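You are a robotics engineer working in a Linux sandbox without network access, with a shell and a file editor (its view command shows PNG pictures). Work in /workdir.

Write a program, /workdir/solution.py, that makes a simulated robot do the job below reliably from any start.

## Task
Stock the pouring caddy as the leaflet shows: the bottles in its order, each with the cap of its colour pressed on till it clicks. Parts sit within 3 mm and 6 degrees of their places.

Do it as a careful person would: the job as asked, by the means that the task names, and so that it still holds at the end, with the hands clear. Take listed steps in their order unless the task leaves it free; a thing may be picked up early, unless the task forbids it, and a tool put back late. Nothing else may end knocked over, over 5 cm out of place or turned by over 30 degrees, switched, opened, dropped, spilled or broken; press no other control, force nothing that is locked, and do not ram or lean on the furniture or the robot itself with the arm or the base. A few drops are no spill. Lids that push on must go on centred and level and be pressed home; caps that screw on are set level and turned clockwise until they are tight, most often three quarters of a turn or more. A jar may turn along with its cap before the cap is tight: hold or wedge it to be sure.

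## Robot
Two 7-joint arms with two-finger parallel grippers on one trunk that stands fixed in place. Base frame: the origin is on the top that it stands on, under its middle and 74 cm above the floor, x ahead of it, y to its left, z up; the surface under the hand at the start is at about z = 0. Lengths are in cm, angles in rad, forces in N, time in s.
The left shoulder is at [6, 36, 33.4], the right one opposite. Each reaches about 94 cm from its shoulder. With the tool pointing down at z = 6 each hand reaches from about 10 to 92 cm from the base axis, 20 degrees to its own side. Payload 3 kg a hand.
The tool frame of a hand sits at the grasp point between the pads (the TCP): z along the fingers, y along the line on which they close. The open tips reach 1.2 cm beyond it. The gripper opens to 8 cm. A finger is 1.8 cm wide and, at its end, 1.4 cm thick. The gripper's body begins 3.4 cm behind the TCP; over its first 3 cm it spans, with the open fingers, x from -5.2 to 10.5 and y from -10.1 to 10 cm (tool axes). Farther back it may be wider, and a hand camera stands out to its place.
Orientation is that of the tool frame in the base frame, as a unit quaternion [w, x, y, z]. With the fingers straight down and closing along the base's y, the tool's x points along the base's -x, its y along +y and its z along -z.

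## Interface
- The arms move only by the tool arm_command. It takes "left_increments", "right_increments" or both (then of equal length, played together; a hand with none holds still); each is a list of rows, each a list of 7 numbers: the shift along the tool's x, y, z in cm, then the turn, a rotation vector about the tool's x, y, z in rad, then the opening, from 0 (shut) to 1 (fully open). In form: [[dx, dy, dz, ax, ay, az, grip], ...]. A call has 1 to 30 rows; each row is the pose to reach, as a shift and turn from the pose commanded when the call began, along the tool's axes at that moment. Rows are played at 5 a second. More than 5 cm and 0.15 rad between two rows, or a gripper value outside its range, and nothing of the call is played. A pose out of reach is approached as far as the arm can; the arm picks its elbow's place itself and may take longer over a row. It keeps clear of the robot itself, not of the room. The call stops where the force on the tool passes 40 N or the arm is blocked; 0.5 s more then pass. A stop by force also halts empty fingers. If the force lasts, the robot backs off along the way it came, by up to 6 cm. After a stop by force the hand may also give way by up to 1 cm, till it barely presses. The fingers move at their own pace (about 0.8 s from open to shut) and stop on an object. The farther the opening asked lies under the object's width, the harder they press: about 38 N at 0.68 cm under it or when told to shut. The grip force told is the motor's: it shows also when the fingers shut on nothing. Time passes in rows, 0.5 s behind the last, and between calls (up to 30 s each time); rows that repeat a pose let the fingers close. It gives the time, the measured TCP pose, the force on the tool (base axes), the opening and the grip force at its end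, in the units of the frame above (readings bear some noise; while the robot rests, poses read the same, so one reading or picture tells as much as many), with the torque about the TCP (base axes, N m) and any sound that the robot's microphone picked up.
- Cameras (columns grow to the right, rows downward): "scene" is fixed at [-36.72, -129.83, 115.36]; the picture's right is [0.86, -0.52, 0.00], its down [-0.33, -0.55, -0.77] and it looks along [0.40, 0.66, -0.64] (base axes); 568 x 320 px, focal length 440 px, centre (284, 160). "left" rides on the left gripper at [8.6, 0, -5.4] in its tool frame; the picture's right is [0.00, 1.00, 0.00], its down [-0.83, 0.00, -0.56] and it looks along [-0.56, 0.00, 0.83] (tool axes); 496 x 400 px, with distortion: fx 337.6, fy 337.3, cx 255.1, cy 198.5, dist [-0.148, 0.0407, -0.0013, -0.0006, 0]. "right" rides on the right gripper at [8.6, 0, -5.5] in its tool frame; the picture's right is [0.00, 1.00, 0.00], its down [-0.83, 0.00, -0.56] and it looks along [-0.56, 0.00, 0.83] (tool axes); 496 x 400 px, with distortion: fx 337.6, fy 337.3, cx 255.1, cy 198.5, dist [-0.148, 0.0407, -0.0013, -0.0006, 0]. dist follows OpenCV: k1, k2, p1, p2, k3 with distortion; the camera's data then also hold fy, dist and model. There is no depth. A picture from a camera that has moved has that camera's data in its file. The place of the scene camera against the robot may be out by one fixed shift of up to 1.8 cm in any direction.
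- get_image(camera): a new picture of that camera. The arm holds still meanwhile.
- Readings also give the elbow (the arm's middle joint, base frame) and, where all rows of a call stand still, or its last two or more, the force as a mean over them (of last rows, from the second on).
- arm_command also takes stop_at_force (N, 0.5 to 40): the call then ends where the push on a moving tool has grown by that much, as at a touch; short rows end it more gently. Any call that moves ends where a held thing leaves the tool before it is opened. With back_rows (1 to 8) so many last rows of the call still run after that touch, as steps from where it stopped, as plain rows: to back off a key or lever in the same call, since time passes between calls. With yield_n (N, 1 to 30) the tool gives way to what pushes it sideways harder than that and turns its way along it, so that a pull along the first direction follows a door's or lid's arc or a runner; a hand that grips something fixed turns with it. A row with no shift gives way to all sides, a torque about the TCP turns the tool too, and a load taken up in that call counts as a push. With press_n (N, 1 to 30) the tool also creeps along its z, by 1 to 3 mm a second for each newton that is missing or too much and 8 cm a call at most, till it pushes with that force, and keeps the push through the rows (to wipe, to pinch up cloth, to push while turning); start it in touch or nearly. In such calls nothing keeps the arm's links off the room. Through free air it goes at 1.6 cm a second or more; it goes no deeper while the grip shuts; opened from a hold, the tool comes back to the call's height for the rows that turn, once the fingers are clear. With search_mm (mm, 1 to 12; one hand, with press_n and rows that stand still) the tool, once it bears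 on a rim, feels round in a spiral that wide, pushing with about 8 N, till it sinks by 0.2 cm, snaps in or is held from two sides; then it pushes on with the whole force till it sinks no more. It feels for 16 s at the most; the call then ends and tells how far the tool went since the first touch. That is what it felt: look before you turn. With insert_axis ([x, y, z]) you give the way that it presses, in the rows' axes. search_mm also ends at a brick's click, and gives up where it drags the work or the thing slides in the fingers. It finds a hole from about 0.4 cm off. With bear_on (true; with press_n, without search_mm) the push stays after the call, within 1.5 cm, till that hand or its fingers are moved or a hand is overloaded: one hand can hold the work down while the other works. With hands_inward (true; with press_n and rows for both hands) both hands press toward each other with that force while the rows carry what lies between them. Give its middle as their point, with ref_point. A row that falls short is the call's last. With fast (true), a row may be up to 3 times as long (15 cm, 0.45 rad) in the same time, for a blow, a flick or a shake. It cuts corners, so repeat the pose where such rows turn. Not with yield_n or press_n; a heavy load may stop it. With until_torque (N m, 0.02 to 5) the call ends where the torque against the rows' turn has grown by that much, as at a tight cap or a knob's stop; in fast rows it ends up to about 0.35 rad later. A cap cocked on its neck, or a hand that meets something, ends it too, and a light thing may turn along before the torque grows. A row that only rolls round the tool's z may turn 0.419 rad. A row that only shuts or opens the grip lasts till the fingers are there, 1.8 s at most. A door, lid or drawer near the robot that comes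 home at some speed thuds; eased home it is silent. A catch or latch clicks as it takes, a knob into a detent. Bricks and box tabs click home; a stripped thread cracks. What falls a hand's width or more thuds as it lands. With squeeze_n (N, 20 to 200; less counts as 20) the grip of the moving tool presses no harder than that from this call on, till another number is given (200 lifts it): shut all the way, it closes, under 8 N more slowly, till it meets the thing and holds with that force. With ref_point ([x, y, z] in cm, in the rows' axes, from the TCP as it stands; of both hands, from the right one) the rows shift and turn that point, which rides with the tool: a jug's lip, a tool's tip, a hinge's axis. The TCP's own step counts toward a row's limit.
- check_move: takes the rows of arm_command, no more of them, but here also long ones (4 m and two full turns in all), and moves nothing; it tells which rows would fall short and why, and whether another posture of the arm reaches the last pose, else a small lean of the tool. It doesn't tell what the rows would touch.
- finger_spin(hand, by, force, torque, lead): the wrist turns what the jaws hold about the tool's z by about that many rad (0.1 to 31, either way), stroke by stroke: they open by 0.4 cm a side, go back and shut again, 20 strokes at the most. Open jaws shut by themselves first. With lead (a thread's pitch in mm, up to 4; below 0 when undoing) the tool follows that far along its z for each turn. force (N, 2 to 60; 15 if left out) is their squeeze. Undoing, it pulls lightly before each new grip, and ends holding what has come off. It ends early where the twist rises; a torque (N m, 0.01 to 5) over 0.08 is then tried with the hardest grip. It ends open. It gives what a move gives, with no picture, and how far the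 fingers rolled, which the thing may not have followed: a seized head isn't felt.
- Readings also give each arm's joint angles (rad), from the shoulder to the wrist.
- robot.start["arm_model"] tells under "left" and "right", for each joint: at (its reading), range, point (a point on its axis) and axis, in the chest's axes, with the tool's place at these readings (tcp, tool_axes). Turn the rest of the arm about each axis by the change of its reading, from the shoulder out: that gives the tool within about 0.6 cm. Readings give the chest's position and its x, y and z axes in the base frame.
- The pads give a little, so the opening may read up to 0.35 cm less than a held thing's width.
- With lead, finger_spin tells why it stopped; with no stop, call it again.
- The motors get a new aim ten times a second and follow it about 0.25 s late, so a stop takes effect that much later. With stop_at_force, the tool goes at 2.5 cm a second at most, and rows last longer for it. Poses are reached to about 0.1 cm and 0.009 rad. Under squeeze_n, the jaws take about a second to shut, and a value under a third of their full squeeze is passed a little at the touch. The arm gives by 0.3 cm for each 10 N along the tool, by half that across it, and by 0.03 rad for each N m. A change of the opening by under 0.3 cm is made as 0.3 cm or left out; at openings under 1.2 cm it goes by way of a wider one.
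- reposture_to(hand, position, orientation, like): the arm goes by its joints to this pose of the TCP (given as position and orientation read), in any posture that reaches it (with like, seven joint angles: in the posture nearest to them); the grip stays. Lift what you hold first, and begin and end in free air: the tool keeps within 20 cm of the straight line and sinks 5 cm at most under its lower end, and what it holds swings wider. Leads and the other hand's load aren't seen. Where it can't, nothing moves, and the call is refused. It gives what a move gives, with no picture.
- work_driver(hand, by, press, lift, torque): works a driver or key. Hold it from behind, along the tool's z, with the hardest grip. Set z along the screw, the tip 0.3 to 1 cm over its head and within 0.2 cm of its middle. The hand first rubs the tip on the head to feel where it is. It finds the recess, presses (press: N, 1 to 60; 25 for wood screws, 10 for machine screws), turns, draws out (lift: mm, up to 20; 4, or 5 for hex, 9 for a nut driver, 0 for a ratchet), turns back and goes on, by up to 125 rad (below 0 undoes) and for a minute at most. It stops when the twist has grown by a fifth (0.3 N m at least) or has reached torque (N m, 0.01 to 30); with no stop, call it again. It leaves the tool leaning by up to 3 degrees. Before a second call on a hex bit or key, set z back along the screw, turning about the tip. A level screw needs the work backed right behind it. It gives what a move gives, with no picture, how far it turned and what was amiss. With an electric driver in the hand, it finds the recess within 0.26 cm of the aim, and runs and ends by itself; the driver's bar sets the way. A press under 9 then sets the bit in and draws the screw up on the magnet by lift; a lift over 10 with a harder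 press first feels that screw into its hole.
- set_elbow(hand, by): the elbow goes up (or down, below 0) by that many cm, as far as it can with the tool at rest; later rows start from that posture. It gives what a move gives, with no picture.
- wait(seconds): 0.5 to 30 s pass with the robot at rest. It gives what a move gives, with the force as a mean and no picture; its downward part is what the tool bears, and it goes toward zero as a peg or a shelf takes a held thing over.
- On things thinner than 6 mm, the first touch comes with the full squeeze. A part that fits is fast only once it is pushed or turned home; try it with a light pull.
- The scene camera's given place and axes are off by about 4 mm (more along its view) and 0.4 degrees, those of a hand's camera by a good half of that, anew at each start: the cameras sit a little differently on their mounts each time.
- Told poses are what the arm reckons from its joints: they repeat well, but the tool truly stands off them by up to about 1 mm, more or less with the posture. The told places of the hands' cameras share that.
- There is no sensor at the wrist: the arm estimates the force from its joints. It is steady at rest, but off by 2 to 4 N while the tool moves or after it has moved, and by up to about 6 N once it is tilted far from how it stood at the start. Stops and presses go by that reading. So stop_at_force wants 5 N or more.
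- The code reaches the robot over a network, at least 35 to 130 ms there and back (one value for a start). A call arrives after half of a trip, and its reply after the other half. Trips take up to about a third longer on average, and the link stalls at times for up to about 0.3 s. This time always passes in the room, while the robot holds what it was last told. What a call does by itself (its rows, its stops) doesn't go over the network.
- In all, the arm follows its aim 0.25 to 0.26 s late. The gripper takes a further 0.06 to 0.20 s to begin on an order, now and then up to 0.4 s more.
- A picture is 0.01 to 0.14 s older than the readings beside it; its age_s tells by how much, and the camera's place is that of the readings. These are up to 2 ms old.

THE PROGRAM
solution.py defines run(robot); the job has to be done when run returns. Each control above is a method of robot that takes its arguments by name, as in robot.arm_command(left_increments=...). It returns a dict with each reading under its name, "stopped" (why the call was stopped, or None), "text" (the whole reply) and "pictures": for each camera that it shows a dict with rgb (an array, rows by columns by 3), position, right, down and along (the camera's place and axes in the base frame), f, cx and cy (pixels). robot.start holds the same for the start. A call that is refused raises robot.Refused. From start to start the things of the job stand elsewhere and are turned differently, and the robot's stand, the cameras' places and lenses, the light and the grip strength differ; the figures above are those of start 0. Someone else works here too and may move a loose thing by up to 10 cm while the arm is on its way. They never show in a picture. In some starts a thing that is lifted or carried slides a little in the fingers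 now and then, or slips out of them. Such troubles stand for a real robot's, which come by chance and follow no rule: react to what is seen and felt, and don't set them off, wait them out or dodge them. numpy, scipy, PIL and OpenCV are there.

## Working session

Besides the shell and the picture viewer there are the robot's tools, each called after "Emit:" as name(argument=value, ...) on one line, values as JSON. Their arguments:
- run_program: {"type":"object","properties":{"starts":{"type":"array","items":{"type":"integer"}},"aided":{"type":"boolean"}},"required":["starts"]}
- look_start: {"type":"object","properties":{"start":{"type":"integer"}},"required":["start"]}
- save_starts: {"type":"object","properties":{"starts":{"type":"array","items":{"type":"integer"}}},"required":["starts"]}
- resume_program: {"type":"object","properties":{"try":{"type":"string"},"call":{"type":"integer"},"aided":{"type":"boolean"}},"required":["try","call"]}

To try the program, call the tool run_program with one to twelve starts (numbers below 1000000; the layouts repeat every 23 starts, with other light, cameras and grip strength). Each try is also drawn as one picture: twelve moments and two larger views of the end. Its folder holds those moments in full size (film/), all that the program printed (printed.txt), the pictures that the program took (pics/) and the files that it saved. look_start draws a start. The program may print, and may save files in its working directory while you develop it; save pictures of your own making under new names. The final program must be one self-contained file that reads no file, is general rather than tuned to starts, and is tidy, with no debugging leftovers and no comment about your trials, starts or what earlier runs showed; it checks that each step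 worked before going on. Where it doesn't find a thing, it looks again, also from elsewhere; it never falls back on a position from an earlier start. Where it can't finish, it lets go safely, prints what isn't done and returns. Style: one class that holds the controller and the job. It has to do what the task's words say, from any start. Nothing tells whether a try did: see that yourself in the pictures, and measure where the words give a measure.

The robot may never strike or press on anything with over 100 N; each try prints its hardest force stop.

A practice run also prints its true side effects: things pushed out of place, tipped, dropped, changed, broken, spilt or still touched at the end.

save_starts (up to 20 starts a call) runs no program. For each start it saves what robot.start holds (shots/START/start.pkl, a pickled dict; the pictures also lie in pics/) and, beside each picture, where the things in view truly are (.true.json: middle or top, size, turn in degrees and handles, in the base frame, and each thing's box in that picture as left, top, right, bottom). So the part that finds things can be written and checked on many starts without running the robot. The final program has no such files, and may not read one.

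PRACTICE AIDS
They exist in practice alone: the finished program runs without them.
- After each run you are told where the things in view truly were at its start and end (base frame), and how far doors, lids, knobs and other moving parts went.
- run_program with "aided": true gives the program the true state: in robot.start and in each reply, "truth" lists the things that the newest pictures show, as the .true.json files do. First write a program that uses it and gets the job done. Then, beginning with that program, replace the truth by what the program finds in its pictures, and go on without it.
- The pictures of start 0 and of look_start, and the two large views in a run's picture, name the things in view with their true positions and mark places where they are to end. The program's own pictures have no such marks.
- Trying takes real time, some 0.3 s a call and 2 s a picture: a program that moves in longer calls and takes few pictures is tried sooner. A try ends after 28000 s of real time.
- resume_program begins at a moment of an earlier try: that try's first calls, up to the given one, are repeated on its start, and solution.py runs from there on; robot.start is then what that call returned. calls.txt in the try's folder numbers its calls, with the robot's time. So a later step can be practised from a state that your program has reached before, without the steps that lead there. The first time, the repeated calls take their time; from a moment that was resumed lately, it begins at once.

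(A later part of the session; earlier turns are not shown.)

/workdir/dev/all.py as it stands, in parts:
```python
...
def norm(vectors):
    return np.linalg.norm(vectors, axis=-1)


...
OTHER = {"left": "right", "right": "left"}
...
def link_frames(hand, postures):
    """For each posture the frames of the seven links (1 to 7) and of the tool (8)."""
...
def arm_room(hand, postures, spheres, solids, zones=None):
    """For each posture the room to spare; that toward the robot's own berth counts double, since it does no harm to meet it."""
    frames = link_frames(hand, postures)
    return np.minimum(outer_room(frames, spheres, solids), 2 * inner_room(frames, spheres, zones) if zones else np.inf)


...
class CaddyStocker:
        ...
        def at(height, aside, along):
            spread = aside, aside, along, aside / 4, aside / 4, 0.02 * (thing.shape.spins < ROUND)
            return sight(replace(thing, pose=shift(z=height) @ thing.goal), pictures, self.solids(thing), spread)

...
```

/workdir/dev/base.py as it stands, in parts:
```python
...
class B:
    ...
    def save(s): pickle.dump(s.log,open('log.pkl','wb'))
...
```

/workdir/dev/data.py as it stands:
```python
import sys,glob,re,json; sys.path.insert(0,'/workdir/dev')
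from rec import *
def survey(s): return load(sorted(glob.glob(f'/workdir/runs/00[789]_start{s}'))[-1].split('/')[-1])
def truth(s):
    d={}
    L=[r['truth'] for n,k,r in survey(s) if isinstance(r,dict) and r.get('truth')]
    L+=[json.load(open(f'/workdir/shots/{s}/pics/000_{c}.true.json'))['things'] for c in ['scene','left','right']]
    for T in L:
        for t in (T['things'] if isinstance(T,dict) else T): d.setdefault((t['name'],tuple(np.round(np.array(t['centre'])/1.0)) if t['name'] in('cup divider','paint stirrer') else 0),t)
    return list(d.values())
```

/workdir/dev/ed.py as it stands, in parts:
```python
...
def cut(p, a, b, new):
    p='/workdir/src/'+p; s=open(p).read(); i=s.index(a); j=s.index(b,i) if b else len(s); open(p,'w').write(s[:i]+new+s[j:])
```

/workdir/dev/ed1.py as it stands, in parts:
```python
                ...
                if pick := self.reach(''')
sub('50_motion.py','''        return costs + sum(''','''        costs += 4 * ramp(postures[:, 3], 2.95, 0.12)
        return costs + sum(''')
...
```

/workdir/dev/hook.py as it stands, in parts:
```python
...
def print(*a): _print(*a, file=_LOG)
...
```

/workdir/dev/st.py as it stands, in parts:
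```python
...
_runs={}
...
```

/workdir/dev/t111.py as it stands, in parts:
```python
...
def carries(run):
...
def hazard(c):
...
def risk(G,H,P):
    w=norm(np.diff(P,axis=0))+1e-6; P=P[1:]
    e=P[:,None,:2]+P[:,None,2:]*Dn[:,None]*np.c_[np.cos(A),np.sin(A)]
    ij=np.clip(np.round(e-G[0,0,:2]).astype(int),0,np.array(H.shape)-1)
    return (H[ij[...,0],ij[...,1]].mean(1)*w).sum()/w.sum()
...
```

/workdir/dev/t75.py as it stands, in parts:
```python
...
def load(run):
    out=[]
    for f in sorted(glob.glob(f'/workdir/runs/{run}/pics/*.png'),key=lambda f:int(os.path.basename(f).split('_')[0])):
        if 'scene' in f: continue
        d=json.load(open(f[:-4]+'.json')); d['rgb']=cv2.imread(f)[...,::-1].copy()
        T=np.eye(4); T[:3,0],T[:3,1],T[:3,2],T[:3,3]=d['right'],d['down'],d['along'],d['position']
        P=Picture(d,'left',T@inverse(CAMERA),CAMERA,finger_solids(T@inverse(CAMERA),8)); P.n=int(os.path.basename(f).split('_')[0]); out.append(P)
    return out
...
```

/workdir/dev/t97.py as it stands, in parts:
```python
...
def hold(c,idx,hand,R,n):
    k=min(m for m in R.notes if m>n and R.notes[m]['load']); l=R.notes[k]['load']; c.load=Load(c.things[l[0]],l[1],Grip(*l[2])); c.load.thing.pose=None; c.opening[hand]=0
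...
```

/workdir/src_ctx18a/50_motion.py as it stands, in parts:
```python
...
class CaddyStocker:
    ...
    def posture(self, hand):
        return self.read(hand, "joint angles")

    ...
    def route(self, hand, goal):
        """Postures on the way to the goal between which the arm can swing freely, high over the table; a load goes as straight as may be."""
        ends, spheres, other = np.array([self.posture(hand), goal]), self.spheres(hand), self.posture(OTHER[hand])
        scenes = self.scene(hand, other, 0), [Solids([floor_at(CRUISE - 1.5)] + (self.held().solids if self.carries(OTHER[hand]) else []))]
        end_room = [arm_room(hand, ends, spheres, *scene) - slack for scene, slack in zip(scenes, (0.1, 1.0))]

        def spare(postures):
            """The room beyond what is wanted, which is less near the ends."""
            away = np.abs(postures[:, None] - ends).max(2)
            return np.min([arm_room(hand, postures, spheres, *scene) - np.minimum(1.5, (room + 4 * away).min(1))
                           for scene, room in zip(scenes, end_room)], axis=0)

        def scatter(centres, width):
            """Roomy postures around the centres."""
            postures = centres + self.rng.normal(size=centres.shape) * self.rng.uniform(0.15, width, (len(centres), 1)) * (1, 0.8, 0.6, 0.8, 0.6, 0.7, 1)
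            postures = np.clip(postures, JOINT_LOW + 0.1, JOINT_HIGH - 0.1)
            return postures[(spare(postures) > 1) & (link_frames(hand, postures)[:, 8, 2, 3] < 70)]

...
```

```bash
cd /workdir/dev; export OMP_NUM_THREADS=1 OPENBLAS_NUM_THREADS=1; cat > /tmp/a.py <<'E'
from lib import *
for run,a,b in (('037_start165',122,150),('037_start183',105,140),('037_start169',66,80)):
    log=pickle.load(open(f'/workdir/runs/{run}/rec.pkl','rb'))['log']; rd={}
    for i,(nm,k,r) in enumerate(log[:b]):
        if i>=a and nm=='reposture_to':
            h=k['hand']; q0,q=np.array(rd[h+'_joint angles']),np.array(k['like']); F=link_frames(h,np.array([q0,q]))
            print(run[-3:],i,h[0],'OK ' if isinstance(r,dict) else 'REF',q0.round(1),q.round(1),'elbow',F[1,4,:3,3].round(0),'other',np.round(rd[OTHER[h]+'_joint angles'][:3],1), np.abs(r[h+'_joint angles']-q).max().round(2) if isinstance(r,dict) else '')
        if isinstance(r,dict): rd.update(r)
E
PYTHONPATH=.:$PYTHONPATH python3 /tmp/a.py | tr -s ' '
```

```text
165 126 l OK [ 0.8 1. -2.1 2.8 0.6 1.4 -0.9] [ 0.7 0.5 -1.7 2.2 0.4 1.4 -0.5] elbow [22. 33. 62.] other [-0. -0.2 -1.4] 0.01
165 127 l REF [ 0.7 0.5 -1.7 2.2 0.4 1.3 -0.5] [ 1.1 -0.3 -1.1 2.4 -0.2 1.3 -0.2] elbow [11. 44. 65.] other [-0. -0.2 -1.4] 
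165 130 l REF [ 1.2 0.4 -1.6 2.3 0.4 1.4 -0.7] [ 1.3 -0.3 -1.1 2.2 -0.2 1.4 -0.4] elbow [12. 42. 65.] other [-0. -0.2 -1.4] 
165 133 l REF [ 1.6 0.4 -1.6 2.2 0.4 1.5 -0.8] [ 1.2 -0.2 -1. 2.4 -0.1 1.3 -0.3] elbow [12. 41. 65.] other [-0. -0.2 -1.4] 
165 136 l REF [ 1.7 0.4 -1.6 2.3 0.4 1.4 -0.7] [ 1.6 -0.2 -1.3 2.3 -0. 1.4 -0.6] elbow [14. 39. 65.] other [-0. -0.2 -1.4] 
165 139 l REF [ 1.9 0.3 -1.7 2.2 0.4 1.4 -0.9] [ 1.5 -0.2 -1.1 2.4 -0.3 1.2 -0.4] elbow [13. 40. 65.] other [-0. -0.2 -1.4] 
165 142 l OK [ 1.9 0.4 -1.6 2.3 0.3 1.3 -0.9] [ 2.5 0.7 -2. 2.6 0.4 1.2 -0.6] elbow [-3. 20. 60.] other [-0. -0.2 -1.4] 0.03
165 143 l OK [ 2.5 0.7 -2. 2.6 0.4 1.2 -0.6] [ 2.6 0.7 -2.1 2.7 0.5 1.2 -0.6] elbow [-4. 21. 61.] other [-0. -0.2 -1.4] 0.04
183 108 l OK [-0.4 -0.2 -1.1 2.5 -0.3 0.8 0.8] [ 0.4 -0.1 -1.4 2.3 0.1 0.7 0.9] elbow [ 7. 44. 65.] other [-0. -0.2 -1.4] 0.03
183 109 l REF [ 0.3 -0.1 -1.4 2.3 0.1 0.8 0.8] [ 0.8 0.4 -1.9 2.5 0.5 0.8 0.8] elbow [18. 34. 64.] other [-0. -0.2 -1.4] 
183 112 l OK [-0.1 -0.3 -1.1 2.5 -0.4 0.7 1.5] [ 0.5 -0.2 -1.3 2.4 -0.2 0.8 1.2] elbow [ 5. 46. 65.] other [-0. -0.2 -1.4] 0.02
183 113 l OK [ 0.5 -0.2 -1.3 2.4 -0.2 0.8 1.2] [ 1.5 0. -1.8 2.3 0.2 0.8 0.9] elbow [14. 39. 65.] other [-0. -0.2 -1.4] 0.24
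183 114 l REF [ 1.2 0. -1.6 2.3 0.2 0.8 0.9] [ 1.6 0.5 -1.9 2.5 0.4 0.9 0.7] elbow [14. 24. 63.] other [-0. -0.2 -1.4] 
183 116 l REF [ 0.9 -0.1 -1.3 2.4 -0.2 0.8 1.2] [ 1.4 0.2 -1.9 2.2 0.1 1. 1.2] elbow [14. 34. 65.] other [-0. -0.2 -1.4] 
183 120 l REF [ 0.7 -0.2 -1.2 2.2 -0.4 1.1 1.6] [ 1.3 0.3 -1.8 2.2 0.1 1.3 1.2] elbow [16. 30. 64.] other [-0. -0.2 -1.4] 
183 124 l REF [ 0.8 -0.2 -1.2 2.2 -0.4 1.3 1.6] [ 1.5 0.3 -2. 2.3 0.2 1.3 1.3] elbow [14. 31. 65.] other [-0. -0.2 -1.4] 
183 128 l REF [ 0.8 -0.3 -1.2 2.3 -0.2 1.3 1.8] [ 1.4 0.5 -1.8 2.3 0.6 1. 1.3] elbow [16. 23. 61.] other [-0. -0.2 -1.4] 
183 131 l OK [ 1. -0. -1.4 2.3 -0. 1. 1.7] [ 1.1 0.5 -1.7 2.3 0.3 1.1 1.6] elbow [19. 28. 62.] other [-0. -0.2 -1.4] 0.02
183 132 l OK [ 1.1 0.5 -1.7 2.3 0.3 1.1 1.6] [ 1.9 0.8 -2.2 2.9 0.8 1. 1.1] elbow [ 7. 15. 58.] other [-0. -0.2 -1.4] 0.04
169 70 l OK [ 1.7 1. -2.1 2.8 0.7 1.4 -0.7] [ 1.8 0.3 -1.9 2.3 0.1 1.4 -0.5] elbow [12. 27. 64.] other [-0. -0.2 -1.4] 0.04
169 71 l REF [ 1.8 0.4 -1.9 2.3 0.1 1.4 -0.5] [ 1.6 -0.4 -1. 2.4 -0.1 0.9 0. ] elbow [13. 43. 65.] other [-0. -0.2 -1.4] 
169 74 l REF [ 2. 0.2 -1.7 2.3 0.4 1.1 -0.5] [ 1.6 -0.2 -1.1 2.2 -0.1 1.2 -0.3] elbow [13. 39. 65.] other [-0. -0.2 -1.4] 
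169 77 l OK [ 2.2 0.3 -1.9 2.2 0.4 1.3 -0.7] [ 1.9 0.1 -1.4 2.2 0.1 1.3 -0.5] elbow [13. 31. 65.] other [-0. -0.2 -1.4] 0.13
169 78 l OK [ 1.7 0. -1.3 2.2 0.1 1.3 -0.5] [ 1.5 -0.4 -0.9 2.5 -0.3 1.2 -0.1] elbow [12. 44. 65.] other [-0. -0.2 -1.4] 0.05
169 79 l OK [ 1.4 -0.4 -0.8 2.5 -0.2 1.2 -0.1] [ 1.5 -0.4 -0.7 2.7 -0.4 1.2 -0.1] elbow [10. 44. 65.] other [-0. -0.2 -1.4] 0.05
```

```bash
cd /workdir/dev; export OMP_NUM_THREADS=1 OPENBLAS_NUM_THREADS=1; cat > /tmp/a.py <<'E'
from lib import *
import collections
rows=[]
for d in sorted(glob.glob('/workdir/runs/03[02367]_start*')):
    log=pickle.load(open(d+'/rec.pkl','rb'))['log']; rd={}
    for i,(nm,k,r) in enumerate(log):
        if nm=='reposture_to' and k['hand']+'_joint angles' in rd:
            h=k['hand']; q0,q=np.array(rd[h+'_joint angles']),np.array(k['like'])
            rows.append(np.r_[h=='left',rd[h+'_finger_gap'],isinstance(r,dict),q0,q,np.abs(r[h+'_joint angles']-q).max() if isinstance(r,dict) else 0])
        if isinstance(r,dict): rd.update(r)
A=np.array(rows); np.save('/tmp/rep.npy',A)
q0,q=A[:,3:10],A[:,10:17]; ok=A[:,2]>0; held=A[:,1]<7.5; cross=q0[:,1]*q[:,1]<0
for h in (0,1):
  for hd in (0,1):
    for c in (0,1):
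        m=(A[:,0]==h)&(held==hd)&(cross==c); print('left' if h else 'right','held',hd,'cross',c,m.sum(),'refused',(~ok[m]).sum(),'strayed',(A[m,17]>0.2).sum())
m=cross&held
for lo,hi in ((0,.5),(.5,1),(1,1.3),(1.3,1.6),(1.6,2),(2,3)):
    q3=np.abs(q0[:,2]+q[:,2])/2; k=(q3>=lo)&(q3<hi); print(lo,hi,'held',(m&k).sum(),(~ok[m&k]).sum(),'bare',(cross&~held&k).sum(),(~ok[cross&~held&k]).sum())
E
PYTHONPATH=.:$PYTHONPATH python3 /tmp/a.py
```

```text
right held 0 cross 0 4704 refused 34 strayed 59
right held 0 cross 1 1077 refused 0 strayed 19
right held 1 cross 0 1278 refused 5 strayed 13
right held 1 cross 1 287 refused 11 strayed 16
left held 0 cross 0 4639 refused 15 strayed 46
left held 0 cross 1 1184 refused 0 strayed 50
left held 1 cross 0 1572 refused 24 strayed 41
left held 1 cross 1 503 refused 49 strayed 30
0 0.5 held 503 7 bare 1475 0
0.5 1 held 154 4 bare 575 0
1 1.3 held 52 2 bare 153 0
1.3 1.6 held 62 34 bare 49 0
1.6 2 held 19 13 bare 9 0
2 3 held 0 0 bare 0 0
```

```bash
cd /workdir/dev; export OMP_NUM_THREADS=1 OPENBLAS_NUM_THREADS=1; cat > /tmp/a.py <<'E'
from lib import *
A=np.load('/tmp/rep.npy'); q0,q=A[:,3:10],A[:,10:17]; ok=A[:,2]>0; held=A[:,1]<7.5; cross=q0[:,1]*q[:,1]<0
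q3=np.abs(q0[:,2]+q[:,2])/2; m=held&(q3>1.2)&(np.minimum(abs(q0[:,1]),abs(q[:,1]))<0.45)
F=[]
for a in A[m]:
    h='left' if a[0] else 'right'; T=link_frames(h,np.linspace(a[3:10],a[10:17],11))[:,8]; L=np.linspace(T[0,:3,3],T[-1,:3,3],11)
    F.append([a[2],a[4]*a[11]<0,min(abs(a[4]),abs(a[11])),abs(a[4]-a[11]),abs(a[5]-a[12]),abs(a[3]-a[10]),norm(T[:,:3,3]-L).max(),a[17],a[1],abs(a[11]),abs(a[4])])
F=np.array(F,float)
for nm,j,edges in (('minq2',2,(0,.05,.1,.2,.3,.5)),('dq2',3,(0,.15,.3,.45,.6,1)),('dq3',4,(0,.15,.3,.45,.6,1)),('bulge',6,(0,1,2,4,9)),('gap',8,(0,1,2,3,8)),('target q2',9,(0,.1,.2,.3,.5,2))):
    for c in (1,0):
        print(nm,'cross' if c else 'same ',[f"{lo}: {(k&(F[:,0]==0)).sum()}/{k.sum()}" for lo,hi in zip(edges,edges[1:]) for k in [(F[:,j]>=lo)&(F[:,j]<hi)&(F[:,1]==c)]])
print('stray of accepted crossings',np.sort(F[(F[:,0]==1)&(F[:,1]==1),7]).round(1))
E
PYTHONPATH=.:$PYTHONPATH python3 /tmp/a.py
```

```text
minq2 cross ['0: 4/23', '0.05: 7/19', '0.1: 16/31', '0.2: 17/21', '0.3: 5/5']
minq2 same  ['0: 6/20', '0.05: 0/16', '0.1: 1/47', '0.2: 2/52', '0.3: 0/101']
dq2 cross ['0: 0/4', '0.15: 4/14', '0.3: 13/27', '0.45: 17/30', '0.6: 14/23']
dq2 same  ['0: 1/58', '0.15: 0/52', '0.3: 2/53', '0.45: 4/44', '0.6: 2/29']
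dq3 cross ['0: 1/2', '0.15: 7/28', '0.3: 8/17', '0.45: 15/25', '0.6: 18/27']
dq3 same  ['0: 0/56', '0.15: 1/57', '0.3: 2/50', '0.45: 0/39', '0.6: 6/33']
bulge cross ['0: 0/8', '1: 8/19', '2: 26/48', '4: 15/24']
bulge same  ['0: 0/43', '1: 1/78', '2: 4/82', '4: 3/30']
gap cross ['0: 1/10', '1: 1/8', '2: 36/61', '3: 11/20']
gap same  ['0: 1/40', '1: 2/102', '2: 4/55', '3: 2/39']
target q2 cross ['0: 6/25', '0.1: 11/22', '0.2: 20/29', '0.3: 11/17', '0.5: 1/6']
target q2 same  ['0: 2/16', '0.1: 0/22', '0.2: 2/37', '0.3: 3/85', '0.5: 2/76']
stray of accepted crossings [0.  0.  0.  0.  0.  0.  0.  0.  0.  0.  0.  0.  0.  0.  0.  0.  0.  0.  0.  0.  0.  0.  0.  0.  0.  0.  0.  0.  0.  0.  0.  0.  0.  0.  0.1 0.1 0.1 0.1 0.1 0.1 0.1 0.1 0.1 0.1 0.1 0.1 0.1 0.1 0.1 0.2]
```

```bash
cd /workdir/dev; export OMP_NUM_THREADS=1 OPENBLAS_NUM_THREADS=1; cat > t116.py <<'E'
"routes for the recorded carries that come near the dead point"
from t111 import *
import time
import st as _st
rows=[]
for d in sorted(glob.glob('/workdir/runs/037_start*')):
    run=os.path.basename(d)
    for k in carries(run):
        q=np.linspace(k['Q'][0],k['Q'][-1],30)
        if np.hypot(q[:,1],abs(q[:,2])-np.pi/2).min()>0.4: continue
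        c,R=at(run,k['n']); G,H=hazard(c)
        try: hold(c,0,k['hand'],R,k['n'])
        except ValueError: continue
        h=k['hand']; t=time.time()
        try: Q=np.vstack([c.posture(h),c.route(h,k['Q'][-1])])
        except Setback: print('fail',run,k['n']); continue
        q=np.vstack([np.linspace(a,b,20) for a,b in zip(Q,Q[1:])]); P=link_frames(h,q)[:,8,:3,3]
        rows.append([norm(np.diff(P,axis=0)).sum(),P[:,2].mean(),len(Q)-1,time.time()-t,100*risk(G,H,P),sum(a[1]*b[1]<0 and 1.3<abs(a[2]+b[2])/2<1.85 for a,b in zip(Q,Q[1:]))])
    _st._runs.clear()
print(len(rows),np.mean(rows,0),np.max(rows,0))
E
python3 t116.py; cat > /tmp/e.py <<'E'
from ed import *
cut('50_motion.py','        end_room = [arm_room','        def scatter','''
        def rooms(postures):
            """The gaps to all around, to the cruising level and to the shoulder's dead point, which the robot will not pass with a load."""
            dead_point = 10 * np.hypot(postures[:, 1], np.abs(postures[:, 2]) - np.pi / 2) - (2 if self.carries(hand) else -9)
            return np.array([*(arm_room(hand, postures, spheres, *scene) for scene in scenes), dead_point])

        end_rooms = rooms(ends) - [[0.1], [1.0], [0.1]]

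        def spare(postures):
            """The room beyond what is wanted, which is less near the ends."""
            away = np.abs(postures[:, None] - ends).max(2)
            return (rooms(postures) - np.minimum(1.5, (end_rooms[:, None] + 4 * away).min(2))).min(0)

''')
E
PYTHONPATH=.:$PYTHONPATH python3 /tmp/e.py; python3 t116.py
```

```text
17 [63.41 21.45  3.41  0.62 11.89  0.41] [148.57  26.75   7.     1.72  18.8    2.  ]
17 [66.66 21.22  3.82  1.11 12.17  0.  ] [114.58  24.8    7.     6.27  23.62   0.  ]
```

```bash
cd /workdir; python3 dev/build.py final; python3 dev/lint.py solution.py; cp solution.py dev/final_ctx18b.py; python3 dev/build.py dev
```

```text
2162 lines
unknown attrs {'FAR'}
2369 lines
```

Emit:
run_program(starts=[172,173,174,175,176,178,179,180,181,182,184,185], aided=true)

```text
start 172: the program ran to its end; ended at 1322 s after 836 calls; force stops 2, the hardest at 40 N; side effects: none; picture: runs/038_start172/film.png
truly, at the start (base frame, cm): pouring caddy middle [30.8, -6.4, 2.1], turned -94.0 degrees; red paint bottle middle [35.7, 32.4, 4.9], turned 73.0 degrees; orange paint bottle middle [20.3, 25.8, 4.9], turned 125.0 degrees; yellow paint bottle middle [42.4, 33.4, 4.9], turned -8.0 degrees; green paint bottle middle [32.0, 41.1, 4.9], turned 155.0 degrees; blue paint bottle middle [16.6, 12.1, 4.9], turned 180.0 degrees; purple paint bottle middle [31.3, 25.8, 4.9], turned 51.0 degrees; split cup middle [53.5, -32.5, 2.5], turned 103.0 degrees; cup divider middle [48.9, 6.5, 3.8], turned -100.0 degrees; paint stirrer middle [47.2, -3.1, 6.3], turned -10.0 degrees; cup divider middle [48.1, 1.6, 3.8], turned -100.0 degrees; paint stirrer middle [46.3, -8.0, 6.3], turned -10.0 degrees; measuring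 cup middle [23.5, -35.9, 2.4], turned -24.0 degrees; flower strainer middle [35.2, -30.8, 2.7], turned 120.0 degrees; small black canvas middle [46.0, -22.1, 0.9], turned -124.0 degrees; red spout cap middle [15.0, -3.8, 0.9], turned 60.0 degrees
truly, at the end (base frame, cm): pouring caddy middle [30.8, -6.4, 2.1], turned -94.0 degrees; red paint bottle middle [35.4, 1.4, 6.0], turned 99.0 degrees; orange paint bottle middle [34.4, -14.8, 6.0], turned 136.0 degrees; yellow paint bottle middle [35.1, -3.9, 6.0], turned 48.0 degrees; green paint bottle middle [35.8, 6.8, 6.0], turned 136.0 degrees; blue paint bottle middle [34.1, -20.2, 6.0], turned 160.0 degrees; purple paint bottle middle [34.7, -9.3, 6.0], turned -14.0 degrees; split cup middle [28.2, 5.6, 3.6], turned -94.0 degrees; cup divider middle [28.1, 4.3, 4.8], turned 86.0 degrees; paint stirrer middle [28.2, -21.8, 6.9], turned -94.0 degrees; cup divider middle [28.3, 6.9, 4.8], turned -94.0 degrees; paint stirrer middle [24.6, -21.6, 6.9], turned -94.0 degrees; measuring cup middle [27.7, -2.6, 3.5], turned 107.0 degrees; flower strainer middle [27.2, -9.4, 3.8], turned 146.0 degrees; small black canvas middle [26.8, -16.1, 4.0], turned -94.0 degrees; red spout cap middle [35.4, 1.4, 10.3], turned -97.0 degrees
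not done: []
END calls 836 t=1322 real=1527 cpu=141

start 173: the program ran to its end; ended at 1771 s after 1100 calls; force stops 1, the hardest at 40 N; side effects: none; picture: runs/038_start173/film.png
truly, at the start (base frame, cm): pouring caddy middle [31.0, 17.0, 2.1], turned -90.0 degrees; red paint bottle middle [33.1, 50.2, 4.9], turned 122.0 degrees; orange paint bottle middle [47.9, 48.6, 4.9], turned -41.0 degrees; yellow paint bottle middle [14.9, 50.6, 4.9], turned -1.0 degrees; green paint bottle middle [29.7, 58.7, 4.9], turned 144.0 degrees; blue paint bottle middle [43.1, 37.1, 4.9], turned -32.0 degrees; purple paint bottle middle [20.8, 40.1, 4.9], turned 41.0 degrees; split cup middle [38.2, -16.1, 2.5], turned 63.0 degrees; cup divider middle [44.9, 23.2, 3.8], turned -91.0 degrees; paint stirrer middle [44.7, 13.4, 6.3], turned -1.0 degrees; cup divider middle [44.8, 18.2, 3.8], turned -91.0 degrees; paint stirrer middle [44.7, 8.4, 6.3], turned -1.0 degrees; measuring cup middle [23.5, -16.5, 2.4], turned -115.0 degrees; flower strainer middle [39.5, -29.7, 2.7], turned -177.0 degrees; small black canvas middle [14.4, -17.7, 0.9], turned 163.0 degrees; red spout cap middle [61.4, -14.6, 0.9], turned 179.0 degrees
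truly, at the end (base frame, cm): pouring caddy middle [31.0, 17.0, 2.1], turned -90.0 degrees; red paint bottle middle [35.1, 25.1, 6.0], turned 108.0 degrees; orange paint bottle middle [35.2, 8.9, 6.0], turned -86.0 degrees; yellow paint bottle middle [35.2, 19.6, 6.0], turned -166.0 degrees; green paint bottle middle [35.1, 30.5, 6.0], turned 115.0 degrees; blue paint bottle middle [35.1, 3.5, 6.0], turned -122.0 degrees; purple paint bottle middle [35.2, 14.3, 6.0], turned -79.0 degrees; split cup middle [27.5, 28.8, 3.6], turned -90.0 degrees; cup divider middle [27.6, 27.5, 4.8], turned -90.0 degrees; paint stirrer middle [29.4, 1.5, 6.9], turned -90.0 degrees; cup divider middle [27.5, 30.1, 4.8], turned -90.0 degrees; paint stirrer middle [25.8, 1.5, 6.9], turned 90.0 degrees; measuring cup middle [27.5, 20.5, 3.5], turned 50.0 degrees; flower strainer middle [27.6, 13.8, 3.8], turned 167.0 degrees; small black canvas middle [27.5, 7.0, 4.0], turned -90.0 degrees; red spout cap middle [35.1, 25.1, 10.3], turned -83.0 degrees
not done: []
END calls 1100 t=1771 real=2067 cpu=235

start 174: the program ran to its end; ended at 1304 s after 812 calls; force stops 0; side effects: none; picture: runs/038_start174/film.png
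truly, at the start (base frame, cm): pouring caddy middle [30.4, 17.9, 2.1], turned -87.0 degrees; red paint bottle middle [42.7, 52.1, 4.9], turned 8.0 degrees; orange paint bottle middle [47.4, 40.5, 4.9], turned -174.0 degrees; yellow paint bottle middle [17.2, 45.6, 4.9], turned 93.0 degrees; green paint bottle middle [16.1, 4.6, 4.9], turned 123.0 degrees; blue paint bottle middle [38.8, 40.2, 4.9], turned -102.0 degrees; purple paint bottle middle [25.5, 41.8, 4.9], turned -177.0 degrees; split cup middle [47.0, 1.5, 2.5], turned 172.0 degrees; cup divider middle [45.6, 25.6, 3.8], turned -88.0 degrees; paint stirrer middle [46.0, 15.8, 6.3], turned 2.0 degrees; cup divider middle [45.8, 20.6, 3.8], turned -88.0 degrees; paint stirrer middle [46.2, 10.8, 6.3], turned 2.0 degrees; measuring cup middle [49.1, -5.7, 2.4], turned -28.0 degrees; flower strainer middle [33.0, -9.6, 2.7], turned -156.0 degrees; small black canvas middle [46.1, -18.3, 0.9], turned -167.0 degrees; red spout cap middle [3.8, -8.7, 0.9], turned -66.0 degrees
truly, at the end (base frame, cm): pouring caddy middle [30.4, 17.9, 2.1], turned -87.0 degrees; red paint bottle middle [34.0, 26.2, 6.0], turned 26.0 degrees; orange paint bottle middle [35.0, 10.1, 6.0], turned 99.0 degrees; yellow paint bottle middle [34.4, 20.9, 6.0], turned -99.0 degrees; green paint bottle middle [33.7, 31.6, 6.0], turned 96.0 degrees; blue paint bottle middle [35.3, 4.8, 6.0], turned -129.0 degrees; purple paint bottle middle [34.7, 15.5, 6.0], turned 97.0 degrees; split cup middle [26.3, 29.5, 3.6], turned -86.0 degrees; cup divider middle [26.4, 28.2, 4.8], turned -86.0 degrees; paint stirrer middle [29.6, 2.3, 6.9], turned 93.0 degrees; cup divider middle [26.2, 30.8, 4.8], turned -86.0 degrees; paint stirrer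 middle [26.1, 2.1, 6.9], turned 93.0 degrees; measuring cup middle [26.7, 21.4, 3.5], turned -38.0 degrees; flower strainer middle [27.1, 14.5, 3.8], turned -108.0 degrees; small black canvas middle [27.5, 7.8, 4.0], turned -177.0 degrees; red spout cap middle [34.0, 26.2, 10.3], turned 51.0 degrees
not done: []
END calls 812 t=1304 real=1628 cpu=184

start 175: the program ran to its end; ended at 1352 s after 862 calls; force stops 0; side effects: none; picture: runs/038_start175/film.png
truly, at the start (base frame, cm): pouring caddy middle [30.9, -17.8, 2.1], turned -86.0 degrees; red paint bottle middle [18.0, 10.2, 4.9], turned -119.0 degrees; orange paint bottle middle [22.7, 24.0, 4.9], turned -51.0 degrees; yellow paint bottle middle [46.4, 29.6, 4.9], turned -26.0 degrees; green paint bottle middle [9.1, -1.2, 4.9], turned 165.0 degrees; blue paint bottle middle [37.5, 31.4, 4.9], turned 19.0 degrees; purple paint bottle middle [56.0, 20.0, 4.9], turned -93.0 degrees; split cup middle [32.3, -42.6, 2.5], turned 121.0 degrees; cup divider middle [48.0, 1.6, 3.8], turned -101.0 degrees; measuring cup middle [46.8, -50.9, 2.4], turned 117.0 degrees; flower strainer middle [52.9, -43.0, 2.7], turned -136.0 degrees; small black canvas middle [28.9, -54.5, 0.9], turned -156.0 degrees; red spout cap middle [21.7, -45.1, 0.9], turned -8.0 degrees; orange spout cap middle [18.5, -13.5, 0.9], turned 136.0 degrees; yellow spout cap middle [50.8, -21.0, 0.9], turned -14.0 degrees; green spout cap middle [39.4, -47.8, 0.9], turned -73.0 degrees
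truly, at the end (base frame, cm): pouring caddy middle [30.7, -17.8, 2.1], turned -87.0 degrees; red paint bottle middle [34.5, -9.4, 6.0], turned 139.0 degrees; orange paint bottle middle [35.3, -25.6, 6.0], turned -107.0 degrees; yellow paint bottle middle [34.7, -14.9, 6.0], turned -113.0 degrees; green paint bottle middle [34.2, -4.2, 6.0], turned -176.0 degrees; blue paint bottle middle [35.6, -31.0, 6.0], turned 37.0 degrees; purple paint bottle middle [35.0, -20.2, 6.0], turned 136.0 degrees; split cup middle [26.6, -6.2, 3.6], turned -87.0 degrees; cup divider middle [26.7, -7.5, 4.8], turned -87.0 degrees; paint stirrer middle [29.9, -33.4, 6.9], turned -87.0 degrees; cup divider middle [26.5, -4.9, 4.8], turned 93.0 degrees; paint stirrer middle [26.3, -33.6, 6.9], turned -87.0 degrees; measuring cup middle [27.0, -14.4, 3.5], turned -73.0 degrees; flower strainer middle [27.5, -21.2, 3.8], turned -56.0 degrees; small black canvas middle [27.8, -28.0, 4.0], turned -177.0 degrees; red spout cap middle [34.5, -9.4, 10.3], turned 114.0 degrees
not done: []
END calls 862 t=1352 real=1617 cpu=155

start 176: the program ran to its end; ended at 1250 s after 845 calls; force stops 0; side effects: none; picture: runs/038_start176/film.png
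truly, at the start (base frame, cm): pouring caddy middle [31.1, -9.8, 2.1], turned -90.0 degrees; red paint bottle middle [24.4, 22.9, 4.9], turned 96.0 degrees; orange paint bottle middle [58.7, 12.4, 4.9], turned 171.0 degrees; yellow paint bottle middle [53.7, 18.8, 4.9], turned 106.0 degrees; green paint bottle middle [15.6, -9.1, 4.9], turned 126.0 degrees; blue paint bottle middle [16.2, 5.2, 4.9], turned -129.0 degrees; purple paint bottle middle [19.3, 17.3, 4.9], turned 80.0 degrees; split cup middle [17.2, -53.5, 2.5], turned 27.0 degrees; paint stirrer middle [45.3, -15.9, 6.3], turned 1.0 degrees; measuring cup middle [13.4, -22.1, 2.4], turned 51.0 degrees; flower strainer middle [24.3, -43.1, 2.7], turned -122.0 degrees; small black canvas middle [43.7, -35.4, 0.9], turned -112.0 degrees; red spout cap middle [46.8, -47.2, 0.9], turned -130.0 degrees; orange spout cap middle [37.6, -42.7, 0.9], turned 91.0 degrees; yellow spout cap middle [42.9, -28.2, 0.9], turned -39.0 degrees; green spout cap middle [42.1, -42.3, 0.9], turned 68.0 degrees
truly, at the end (base frame, cm): pouring caddy middle [31.1, -9.8, 2.1], turned -90.0 degrees; red paint bottle middle [35.3, -1.7, 6.0], turned 20.0 degrees; orange paint bottle middle [35.2, -18.0, 6.0], turned 141.0 degrees; yellow paint bottle middle [35.3, -7.1, 6.0], turned 60.0 degrees; green paint bottle middle [35.3, 3.7, 6.0], turned 126.0 degrees; blue paint bottle middle [35.2, -23.3, 6.0], turned -159.0 degrees; purple paint bottle middle [35.3, -12.6, 6.0], turned 80.0 degrees; split cup middle [27.8, 2.0, 3.6], turned -90.0 degrees; cup divider middle [27.7, 0.7, 4.8], turned 90.0 degrees; paint stirrer middle [29.5, -25.3, 6.9], turned -90.0 degrees; cup divider middle [27.8, 3.3, 4.8], turned 90.0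 degrees; paint stirrer middle [25.9, -25.4, 6.9], turned -90.0 degrees; measuring cup middle [27.7, -6.2, 3.5], turned -115.0 degrees; flower strainer middle [27.7, -13.0, 3.8], turned 58.0 degrees; small black canvas middle [27.6, -19.8, 4.0], turned 90.0 degrees; red spout cap middle [35.3, -1.7, 10.3], turned -27.0 degrees
not done: []
END calls 845 t=1250 real=1460 cpu=132

start 178: the program ran to its end; ended at 1499 s after 933 calls; force stops 0; side effects: none; picture: runs/038_start178/film.png
truly, at the start (base frame, cm): pouring caddy middle [31.0, 27.0, 2.1], turned -90.0 degrees; red paint bottle middle [18.5, 30.0, 4.9], turned 134.0 degrees; orange paint bottle middle [29.1, 51.7, 4.9], turned -88.0 degrees; yellow paint bottle middle [17.4, 21.5, 4.9], turned 62.0 degrees; green paint bottle middle [49.9, 40.4, 4.9], turned -65.0 degrees; blue paint bottle middle [43.8, 45.3, 4.9], turned -2.0 degrees; purple paint bottle middle [39.0, 55.0, 4.9], turned 104.0 degrees; split cup middle [35.8, 0.8, 2.5], turned -162.0 degrees; cup divider middle [44.5, 34.1, 3.8], turned -86.0 degrees; paint stirrer middle [45.1, 24.3, 6.3], turned 4.0 degrees; cup divider middle [44.8, 29.1, 3.8], turned -86.0 degrees; paint stirrer middle [45.5, 19.3, 6.3], turned 4.0 degrees; measuring cup middle [5.6, 13.3, 2.4], turned 53.0 degrees; flower strainer middle [58.6, -4.3, 2.7], turned -141.0 degrees; small black canvas middle [34.3, -10.6, 0.9], turned -41.0 degrees; red spout cap middle [13.2, 5.1, 0.9], turned 11.0 degrees
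truly, at the end (base frame, cm): pouring caddy middle [31.0, 26.9, 2.1], turned -90.0 degrees; red paint bottle middle [35.1, 35.0, 6.0], turned 72.0 degrees; orange paint bottle middle [35.1, 18.9, 6.0], turned -118.0 degrees; yellow paint bottle middle [35.2, 29.7, 6.0], turned 17.0 degrees; green paint bottle middle [35.1, 40.4, 6.0], turned -34.0 degrees; blue paint bottle middle [35.1, 13.5, 6.0], turned -32.0 degrees; purple paint bottle middle [35.1, 24.2, 6.0], turned 90.0 degrees; split cup middle [27.6, 38.7, 3.6], turned 90.0 degrees; cup divider middle [27.6, 37.4, 4.8], turned 90.0 degrees; paint stirrer middle [29.5, 11.4, 6.9], turned 90.0 degrees; cup divider middle [27.6, 40.0, 4.8], turned -90.0 degrees; paint stirrer middle [25.8, 11.4, 6.9], turned 90.0 degrees; measuring cup middle [27.6, 30.5, 3.5], turned -114.0 degrees; flower strainer middle [27.5, 23.8, 3.8], turned -81.0 degrees; small black canvas middle [27.5, 16.9, 4.0], turned -180.0 degrees; red spout cap middle [35.1, 35.0, 10.3], turned -93.0 degrees
not done: []
END calls 933 t=1499 real=1774 cpu=216

start 179: the program ran to its end; ended at 1285 s after 804 calls; force stops 0; side effects: none; picture: runs/038_start179/film.png
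truly, at the start (base frame, cm): pouring caddy middle [30.5, 5.5, 2.1], turned -90.0 degrees; red paint bottle middle [15.6, 4.8, 4.9], turned -17.0 degrees; orange paint bottle middle [36.3, 33.3, 4.9], turned 166.0 degrees; yellow paint bottle middle [29.4, 44.2, 4.9], turned 145.0 degrees; green paint bottle middle [51.9, 40.2, 4.9], turned -67.0 degrees; blue paint bottle middle [13.3, 22.0, 4.9], turned -53.0 degrees; purple paint bottle middle [45.8, 32.9, 4.9], turned -38.0 degrees; split cup middle [43.0, -34.5, 2.5], turned -101.0 degrees; cup divider middle [43.8, 17.6, 3.8], turned -83.0 degrees; paint stirrer middle [45.1, 7.9, 6.3], turned 7.0 degrees; cup divider middle [44.5, 12.6, 3.8], turned -83.0 degrees; paint stirrer middle [45.7, 2.9, 6.3], turned 7.0 degrees; measuring cup middle [11.6, -18.0, 2.4], turned 122.0 degrees; flower strainer middle [44.7, -11.1, 2.7], turned 133.0 degrees; small black canvas middle [50.2, -22.1, 0.9], turned 73.0 degrees; red spout cap middle [37.7, -27.2, 0.9], turned -102.0 degrees
truly, at the end (base frame, cm): pouring caddy middle [30.5, 5.5, 2.1], turned -90.0 degrees; red paint bottle middle [34.7, 13.6, 6.0], turned -62.0 degrees; orange paint bottle middle [34.6, -2.6, 6.0], turned -164.0 degrees; yellow paint bottle middle [34.6, 8.2, 6.0], turned 101.0 degrees; green paint bottle middle [34.5, 19.0, 6.0], turned -112.0 degrees; blue paint bottle middle [34.7, -8.0, 6.0], turned -67.0 degrees; purple paint bottle middle [34.6, 2.8, 6.0], turned -113.0 degrees; split cup middle [27.0, 17.3, 3.6], turned -89.0 degrees; cup divider middle [27.0, 16.0, 4.8], turned -89.0 degrees; paint stirrer middle [29.0, -10.1, 6.9], turned -89.0 degrees; cup divider middle [26.9, 18.6, 4.8], turned 91.0 degrees; paint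 stirrer middle [25.4, -10.0, 6.9], turned -90.0 degrees; measuring cup middle [27.1, 9.1, 3.5], turned -134.0 degrees; flower strainer middle [27.1, 2.3, 3.8], turned 179.0 degrees; small black canvas middle [27.1, -4.5, 4.0], turned -90.0 degrees; red spout cap middle [34.7, 13.6, 10.3], turned -48.0 degrees
not done: []
END calls 804 t=1285 real=1537 cpu=167

start 180: the program ran to its end; ended at 1143 s after 764 calls; force stops 0; side effects: none; picture: runs/038_start180/film.png
truly, at the start (base frame, cm): pouring caddy middle [30.6, 16.7, 2.1], turned -89.0 degrees; red paint bottle middle [26.2, 54.4, 4.9], turned 59.0 degrees; orange paint bottle middle [49.7, 35.3, 4.9], turned 133.0 degrees; yellow paint bottle middle [50.5, 56.1, 4.9], turned -158.0 degrees; green paint bottle middle [36.9, 50.0, 4.9], turned -14.0 degrees; blue paint bottle middle [41.3, 39.4, 4.9], turned 139.0 degrees; purple paint bottle middle [17.9, 20.0, 4.9], turned 70.0 degrees; split cup middle [57.5, -11.9, 2.5], turned -122.0 degrees; cup divider middle [43.1, 29.1, 3.8], turned -87.0 degrees; paint stirrer middle [43.6, 19.3, 6.3], turned 3.0 degrees; cup divider middle [43.4, 24.1, 3.8], turned -87.0 degrees; paint stirrer middle [43.8, 14.3, 6.3], turned 3.0 degrees; measuring cup middle [23.1, -8.3, 2.4], turned 178.0 degrees; flower strainer middle [36.9, -12.2, 2.7], turned 58.0 degrees; small black canvas middle [15.8, -24.8, 0.9], turned -113.0 degrees; red spout cap middle [8.7, -4.4, 0.9], turned 2.0 degrees
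truly, at the end (base frame, cm): pouring caddy middle [30.5, 16.7, 2.1], turned -89.0 degrees; red paint bottle middle [34.5, 24.9, 6.0], turned 14.0 degrees; orange paint bottle middle [34.8, 8.7, 6.0], turned 89.0 degrees; yellow paint bottle middle [34.6, 19.5, 6.0], turned 98.0 degrees; green paint bottle middle [34.4, 30.2, 6.0], turned -28.0 degrees; blue paint bottle middle [35.0, 3.3, 6.0], turned 65.0 degrees; purple paint bottle middle [34.7, 14.1, 6.0], turned 12.0 degrees; split cup middle [27.0, 28.5, 3.6], turned -89.0 degrees; cup divider middle [27.0, 27.2, 4.8], turned 91.0 degrees; paint stirrer middle [29.2, 1.2, 6.9], turned 91.0 degrees; cup divider middle [27.0, 29.8, 4.8], turned -89.0 degrees; paint stirrer middle [25.6, 1.1, 6.9], turned 91.0 degrees; measuring cup middle [27.1, 20.2, 3.5], turned 74.0 degrees; flower strainer middle [27.2, 13.4, 3.8], turned -16.0 degrees; small black canvas middle [27.3, 6.6, 4.0], turned 1.0 degrees; red spout cap middle [34.5, 24.9, 10.3], turned 20.0 degrees
not done: []
END calls 764 t=1143 real=1364 cpu=110

start 181: the program ran to its end; ended at 1644 s after 1054 calls; force stops 0; side effects: none; picture: runs/038_start181/film.png
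truly, at the start (base frame, cm): pouring caddy middle [31.0, 7.0, 2.1], turned -90.0 degrees; red paint bottle middle [27.1, 33.3, 4.9], turned -56.0 degrees; orange paint bottle middle [52.1, 41.0, 4.9], turned -131.0 degrees; yellow paint bottle middle [43.8, 47.6, 4.9], turned -106.0 degrees; green paint bottle middle [35.3, 33.0, 4.9], turned -104.0 degrees; blue paint bottle middle [29.5, 40.1, 4.9], turned -178.0 degrees; split cup middle [35.2, -24.2, 2.5], turned -117.0 degrees; cup divider middle [44.0, 14.5, 3.8], turned -90.0 degrees; paint stirrer middle [44.0, 4.7, 6.3], turned 0.0 degrees; cup divider middle [44.0, 9.5, 3.8], turned -90.0 degrees; paint stirrer middle [44.0, -0.3, 6.3], turned 0.0 degrees; measuring cup middle [56.4, -21.6, 2.4], turned -110.0 degrees; flower strainer middle [45.8, -24.0, 2.7], turned -37.0 degrees; small black canvas middle [57.9, -30.5, 0.9], turned -2.0 degrees; red spout cap middle [30.6, -16.0, 0.9], turned -148.0 degrees; orange spout cap middle [33.4, -35.2, 0.9], turned 112.0 degrees
truly, at the end (base frame, cm): pouring caddy middle [31.0, 7.0, 2.1], turned -90.0 degrees; red paint bottle middle [35.1, 15.1, 6.0], turned -40.0 degrees; orange paint bottle middle [35.2, -1.0, 6.0], turned 139.0 degrees; yellow paint bottle middle [35.1, 9.7, 6.0], turned -149.0 degrees; green paint bottle middle [35.1, 20.5, 6.0], turned -74.0 degrees; blue paint bottle middle [35.2, -6.4, 6.0], turned 122.0 degrees; purple paint bottle middle [35.1, 4.3, 6.0], turned 112.0 degrees; split cup middle [27.6, 18.8, 3.6], turned 90.0 degrees; cup divider middle [27.6, 17.5, 4.8], turned -90.0 degrees; paint stirrer middle [29.5, -8.5, 6.9], turned 90.0 degrees; cup divider middle [27.6, 20.1, 4.8], turned -90.0 degrees; paint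 stirrer middle [25.8, -8.5, 6.9], turned 90.0 degrees; measuring cup middle [27.5, 10.6, 3.5], turned -80.0 degrees; flower strainer middle [27.6, 3.8, 3.8], turned 8.0 degrees; small black canvas middle [27.5, -3.0, 4.0], turned 90.0 degrees; red spout cap middle [35.1, 15.1, 10.3], turned 37.0 degrees
not done: []
END calls 1054 t=1644 real=1907 cpu=208

start 182: the program ran to its end; ended at 1449 s after 940 calls; force stops 0; side effects: none; picture: runs/038_start182/film.png
truly, at the start (base frame, cm): pouring caddy middle [31.0, 42.0, 2.1], turned -90.0 degrees; red paint bottle middle [16.1, 45.1, 4.9], turned -36.0 degrees; orange paint bottle middle [44.2, 59.1, 4.9], turned 119.0 degrees; yellow paint bottle middle [55.7, 69.8, 4.9], turned -142.0 degrees; green paint bottle middle [38.6, 67.9, 4.9], turned -122.0 degrees; blue paint bottle middle [15.5, 54.9, 4.9], turned 163.0 degrees; purple paint bottle middle [22.9, 69.9, 4.9], turned 97.0 degrees; split cup middle [35.9, 18.5, 2.5], turned -85.0 degrees; cup divider middle [45.1, 44.9, 3.8], turned -89.0 degrees; paint stirrer middle [45.3, 35.1, 6.3], turned 1.0 degrees; cup divider middle [45.2, 39.9, 3.8], turned -89.0 degrees; paint stirrer middle [45.4, 30.1, 6.3], turned 1.0 degrees; flower strainer middle [56.1, 13.4, 2.7], turned 0.0 degrees; small black canvas middle [17.6, 6.1, 0.9], turned -82.0 degrees; red spout cap middle [41.8, 20.0, 0.9], turned 94.0 degrees; orange spout cap middle [45.7, -0.1, 0.9], turned 156.0 degrees
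truly, at the end (base frame, cm): pouring caddy middle [31.0, 42.0, 2.1], turned -90.0 degrees; red paint bottle middle [35.1, 50.1, 6.0], turned -96.0 degrees; orange paint bottle middle [35.2, 33.9, 6.0], turned 105.0 degrees; yellow paint bottle middle [35.2, 44.7, 6.0], turned 112.0 degrees; green paint bottle middle [35.1, 55.6, 6.0], turned -167.0 degrees; blue paint bottle middle [35.3, 28.5, 6.0], turned 88.0 degrees; purple paint bottle middle [35.1, 39.3, 6.0], turned 26.0 degrees; split cup middle [27.5, 53.8, 3.6], turned -90.0 degrees; cup divider middle [27.5, 52.5, 4.8], turned -90.0 degrees; paint stirrer middle [29.4, 26.5, 6.9], turned 90.0 degrees; cup divider middle [27.5, 55.1, 4.8], turned -90.0 degrees; paint stirrer middle [25.8, 26.5, 6.9], turned 90.0 degrees; measuring cup middle [27.7, 45.6, 3.5], turned 55.0 degrees; flower strainer middle [27.6, 38.7, 3.8], turned -76.0 degrees; small black canvas middle [27.6, 32.1, 4.0], turned -90.0 degrees; red spout cap middle [35.1, 50.1, 10.3], turned 21.0 degrees
not done: []
END calls 940 t=1449 real=1700 cpu=200

start 184: the program ran to its end; ended at 1620 s after 976 calls; force stops 0; side effects: none; picture: runs/038_start184/film.png
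truly, at the start (base frame, cm): pouring caddy middle [30.7, -13.7, 2.1], turned -90.0 degrees; red paint bottle middle [39.9, 11.0, 4.9], turned 43.0 degrees; orange paint bottle middle [15.9, 25.6, 4.9], turned 33.0 degrees; green paint bottle middle [23.1, 21.8, 4.9], turned -37.0 degrees; blue paint bottle middle [50.0, 13.9, 4.9], turned -147.0 degrees; purple paint bottle middle [46.5, 5.3, 4.9], turned -58.0 degrees; split cup middle [36.5, -40.5, 2.5], turned -97.0 degrees; cup divider middle [46.3, -6.3, 3.8], turned -92.0 degrees; paint stirrer middle [46.0, -16.1, 6.3], turned -2.0 degrees; cup divider middle [46.2, -11.3, 3.8], turned -92.0 degrees; paint stirrer middle [45.9, -21.1, 6.3], turned -2.0 degrees; measuring cup middle [22.9, -36.1, 2.4], turned 179.0 degrees; flower strainer middle [36.5, -51.3, 2.7], turned 116.0 degrees; small black canvas middle [49.7, -40.7, 0.9], turned 44.0 degrees; red spout cap middle [17.6, -36.5, 0.9], turned -107.0 degrees; orange spout cap middle [45.7, -26.6, 0.9], turned -130.0 degrees
truly, at the end (base frame, cm): pouring caddy middle [30.8, -13.6, 2.1], turned -91.0 degrees; red paint bottle middle [35.0, -5.6, 6.0], turned 28.0 degrees; orange paint bottle middle [34.9, -21.8, 6.0], turned 62.0 degrees; yellow paint bottle middle [35.0, -10.9, 6.0], turned -75.0 degrees; green paint bottle middle [35.2, -0.3, 6.0], turned -53.0 degrees; blue paint bottle middle [34.8, -27.2, 6.0], turned -178.0 degrees; purple paint bottle middle [34.9, -16.3, 6.0], turned -58.0 degrees; split cup middle [27.6, -1.9, 3.6], turned -91.0 degrees; cup divider middle [27.5, -3.1, 4.8], turned -91.0 degrees; paint stirrer middle [29.0, -29.1, 6.9], turned -91.0 degrees; cup divider middle [27.7, -0.6, 4.8], turned -91.0 degrees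; paint stirrer middle [25.5, -29.1, 6.9], turned -91.0 degrees; measuring cup middle [27.5, -10.0, 3.5], turned -92.0 degrees; flower strainer middle [27.4, -16.8, 3.8], turned -146.0 degrees; small black canvas middle [27.3, -23.6, 4.0], turned -1.0 degrees; red spout cap middle [35.0, -5.6, 10.3], turned -9.0 degrees
not done: []
END calls 976 t=1619 real=1955 cpu=281

start 185: the program ran to its end; ended at 1531 s after 953 calls; force stops 0; side effects: none; picture: runs/038_start185/film.png
truly, at the start (base frame, cm): pouring caddy middle [30.9, -0.4, 2.1], turned -91.0 degrees; red paint bottle middle [47.4, 25.4, 4.9], turned 62.0 degrees; orange paint bottle middle [44.5, 37.0, 4.9], turned -86.0 degrees; green paint bottle middle [30.8, 23.0, 4.9], turned 165.0 degrees; purple paint bottle middle [48.2, 14.3, 4.9], turned 165.0 degrees; split cup middle [32.2, -25.5, 2.5], turned -130.0 degrees; cup divider middle [45.0, 7.4, 3.8], turned -76.0 degrees; paint stirrer middle [47.4, -2.1, 6.3], turned 14.0 degrees; cup divider middle [46.3, 2.5, 3.8], turned -76.0 degrees; paint stirrer middle [48.7, -7.0, 6.3], turned 14.0 degrees; measuring cup middle [31.4, -34.3, 2.4], turned 84.0 degrees; flower strainer middle [19.8, -43.1, 2.7], turned -74.0 degrees; small black canvas middle [41.7, -24.7, 0.9], turned -90.0 degrees; red spout cap middle [37.6, -49.0, 0.9], turned -101.0 degrees; orange spout cap middle [47.9, -14.5, 0.9], turned -1.0 degrees; green spout cap middle [54.2, -30.8, 0.9], turned -29.0 degrees
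truly, at the end (base frame, cm): pouring caddy middle [30.9, -0.4, 2.1], turned -91.0 degrees; red paint bottle middle [35.1, 7.5, 6.0], turned 121.0 degrees; orange paint bottle middle [34.9, -8.6, 6.0], turned -176.0 degrees; yellow paint bottle middle [35.1, 2.3, 6.0], turned 89.0 degrees; green paint bottle middle [35.2, 12.9, 6.0], turned 149.0 degrees; blue paint bottle middle [34.8, -13.9, 6.0], turned -147.0 degrees; purple paint bottle middle [35.0, -3.1, 6.0], turned 166.0 degrees; split cup middle [27.7, 11.3, 3.6], turned 89.0 degrees; cup divider middle [27.6, 10.0, 4.8], turned 89.0 degrees; paint stirrer middle [29.0, -15.9, 6.9], turned -91.0 degrees; cup divider middle [27.7, 12.6, 4.8], turned -91.0 degrees; paint stirrer middle [25.5, -15.9, 6.9], turned -91.0 degrees; measuring cup middle [27.6, 3.2, 3.5], turned -173.0 degrees; flower strainer middle [27.4, -3.6, 3.8], turned 90.0 degrees; small black canvas middle [27.3, -10.4, 4.0], turned 89.0 degrees; red spout cap middle [35.1, 7.5, 10.3], turned 14.0 degrees
not done: []
END calls 953 t=1530 real=1768 cpu=171
```

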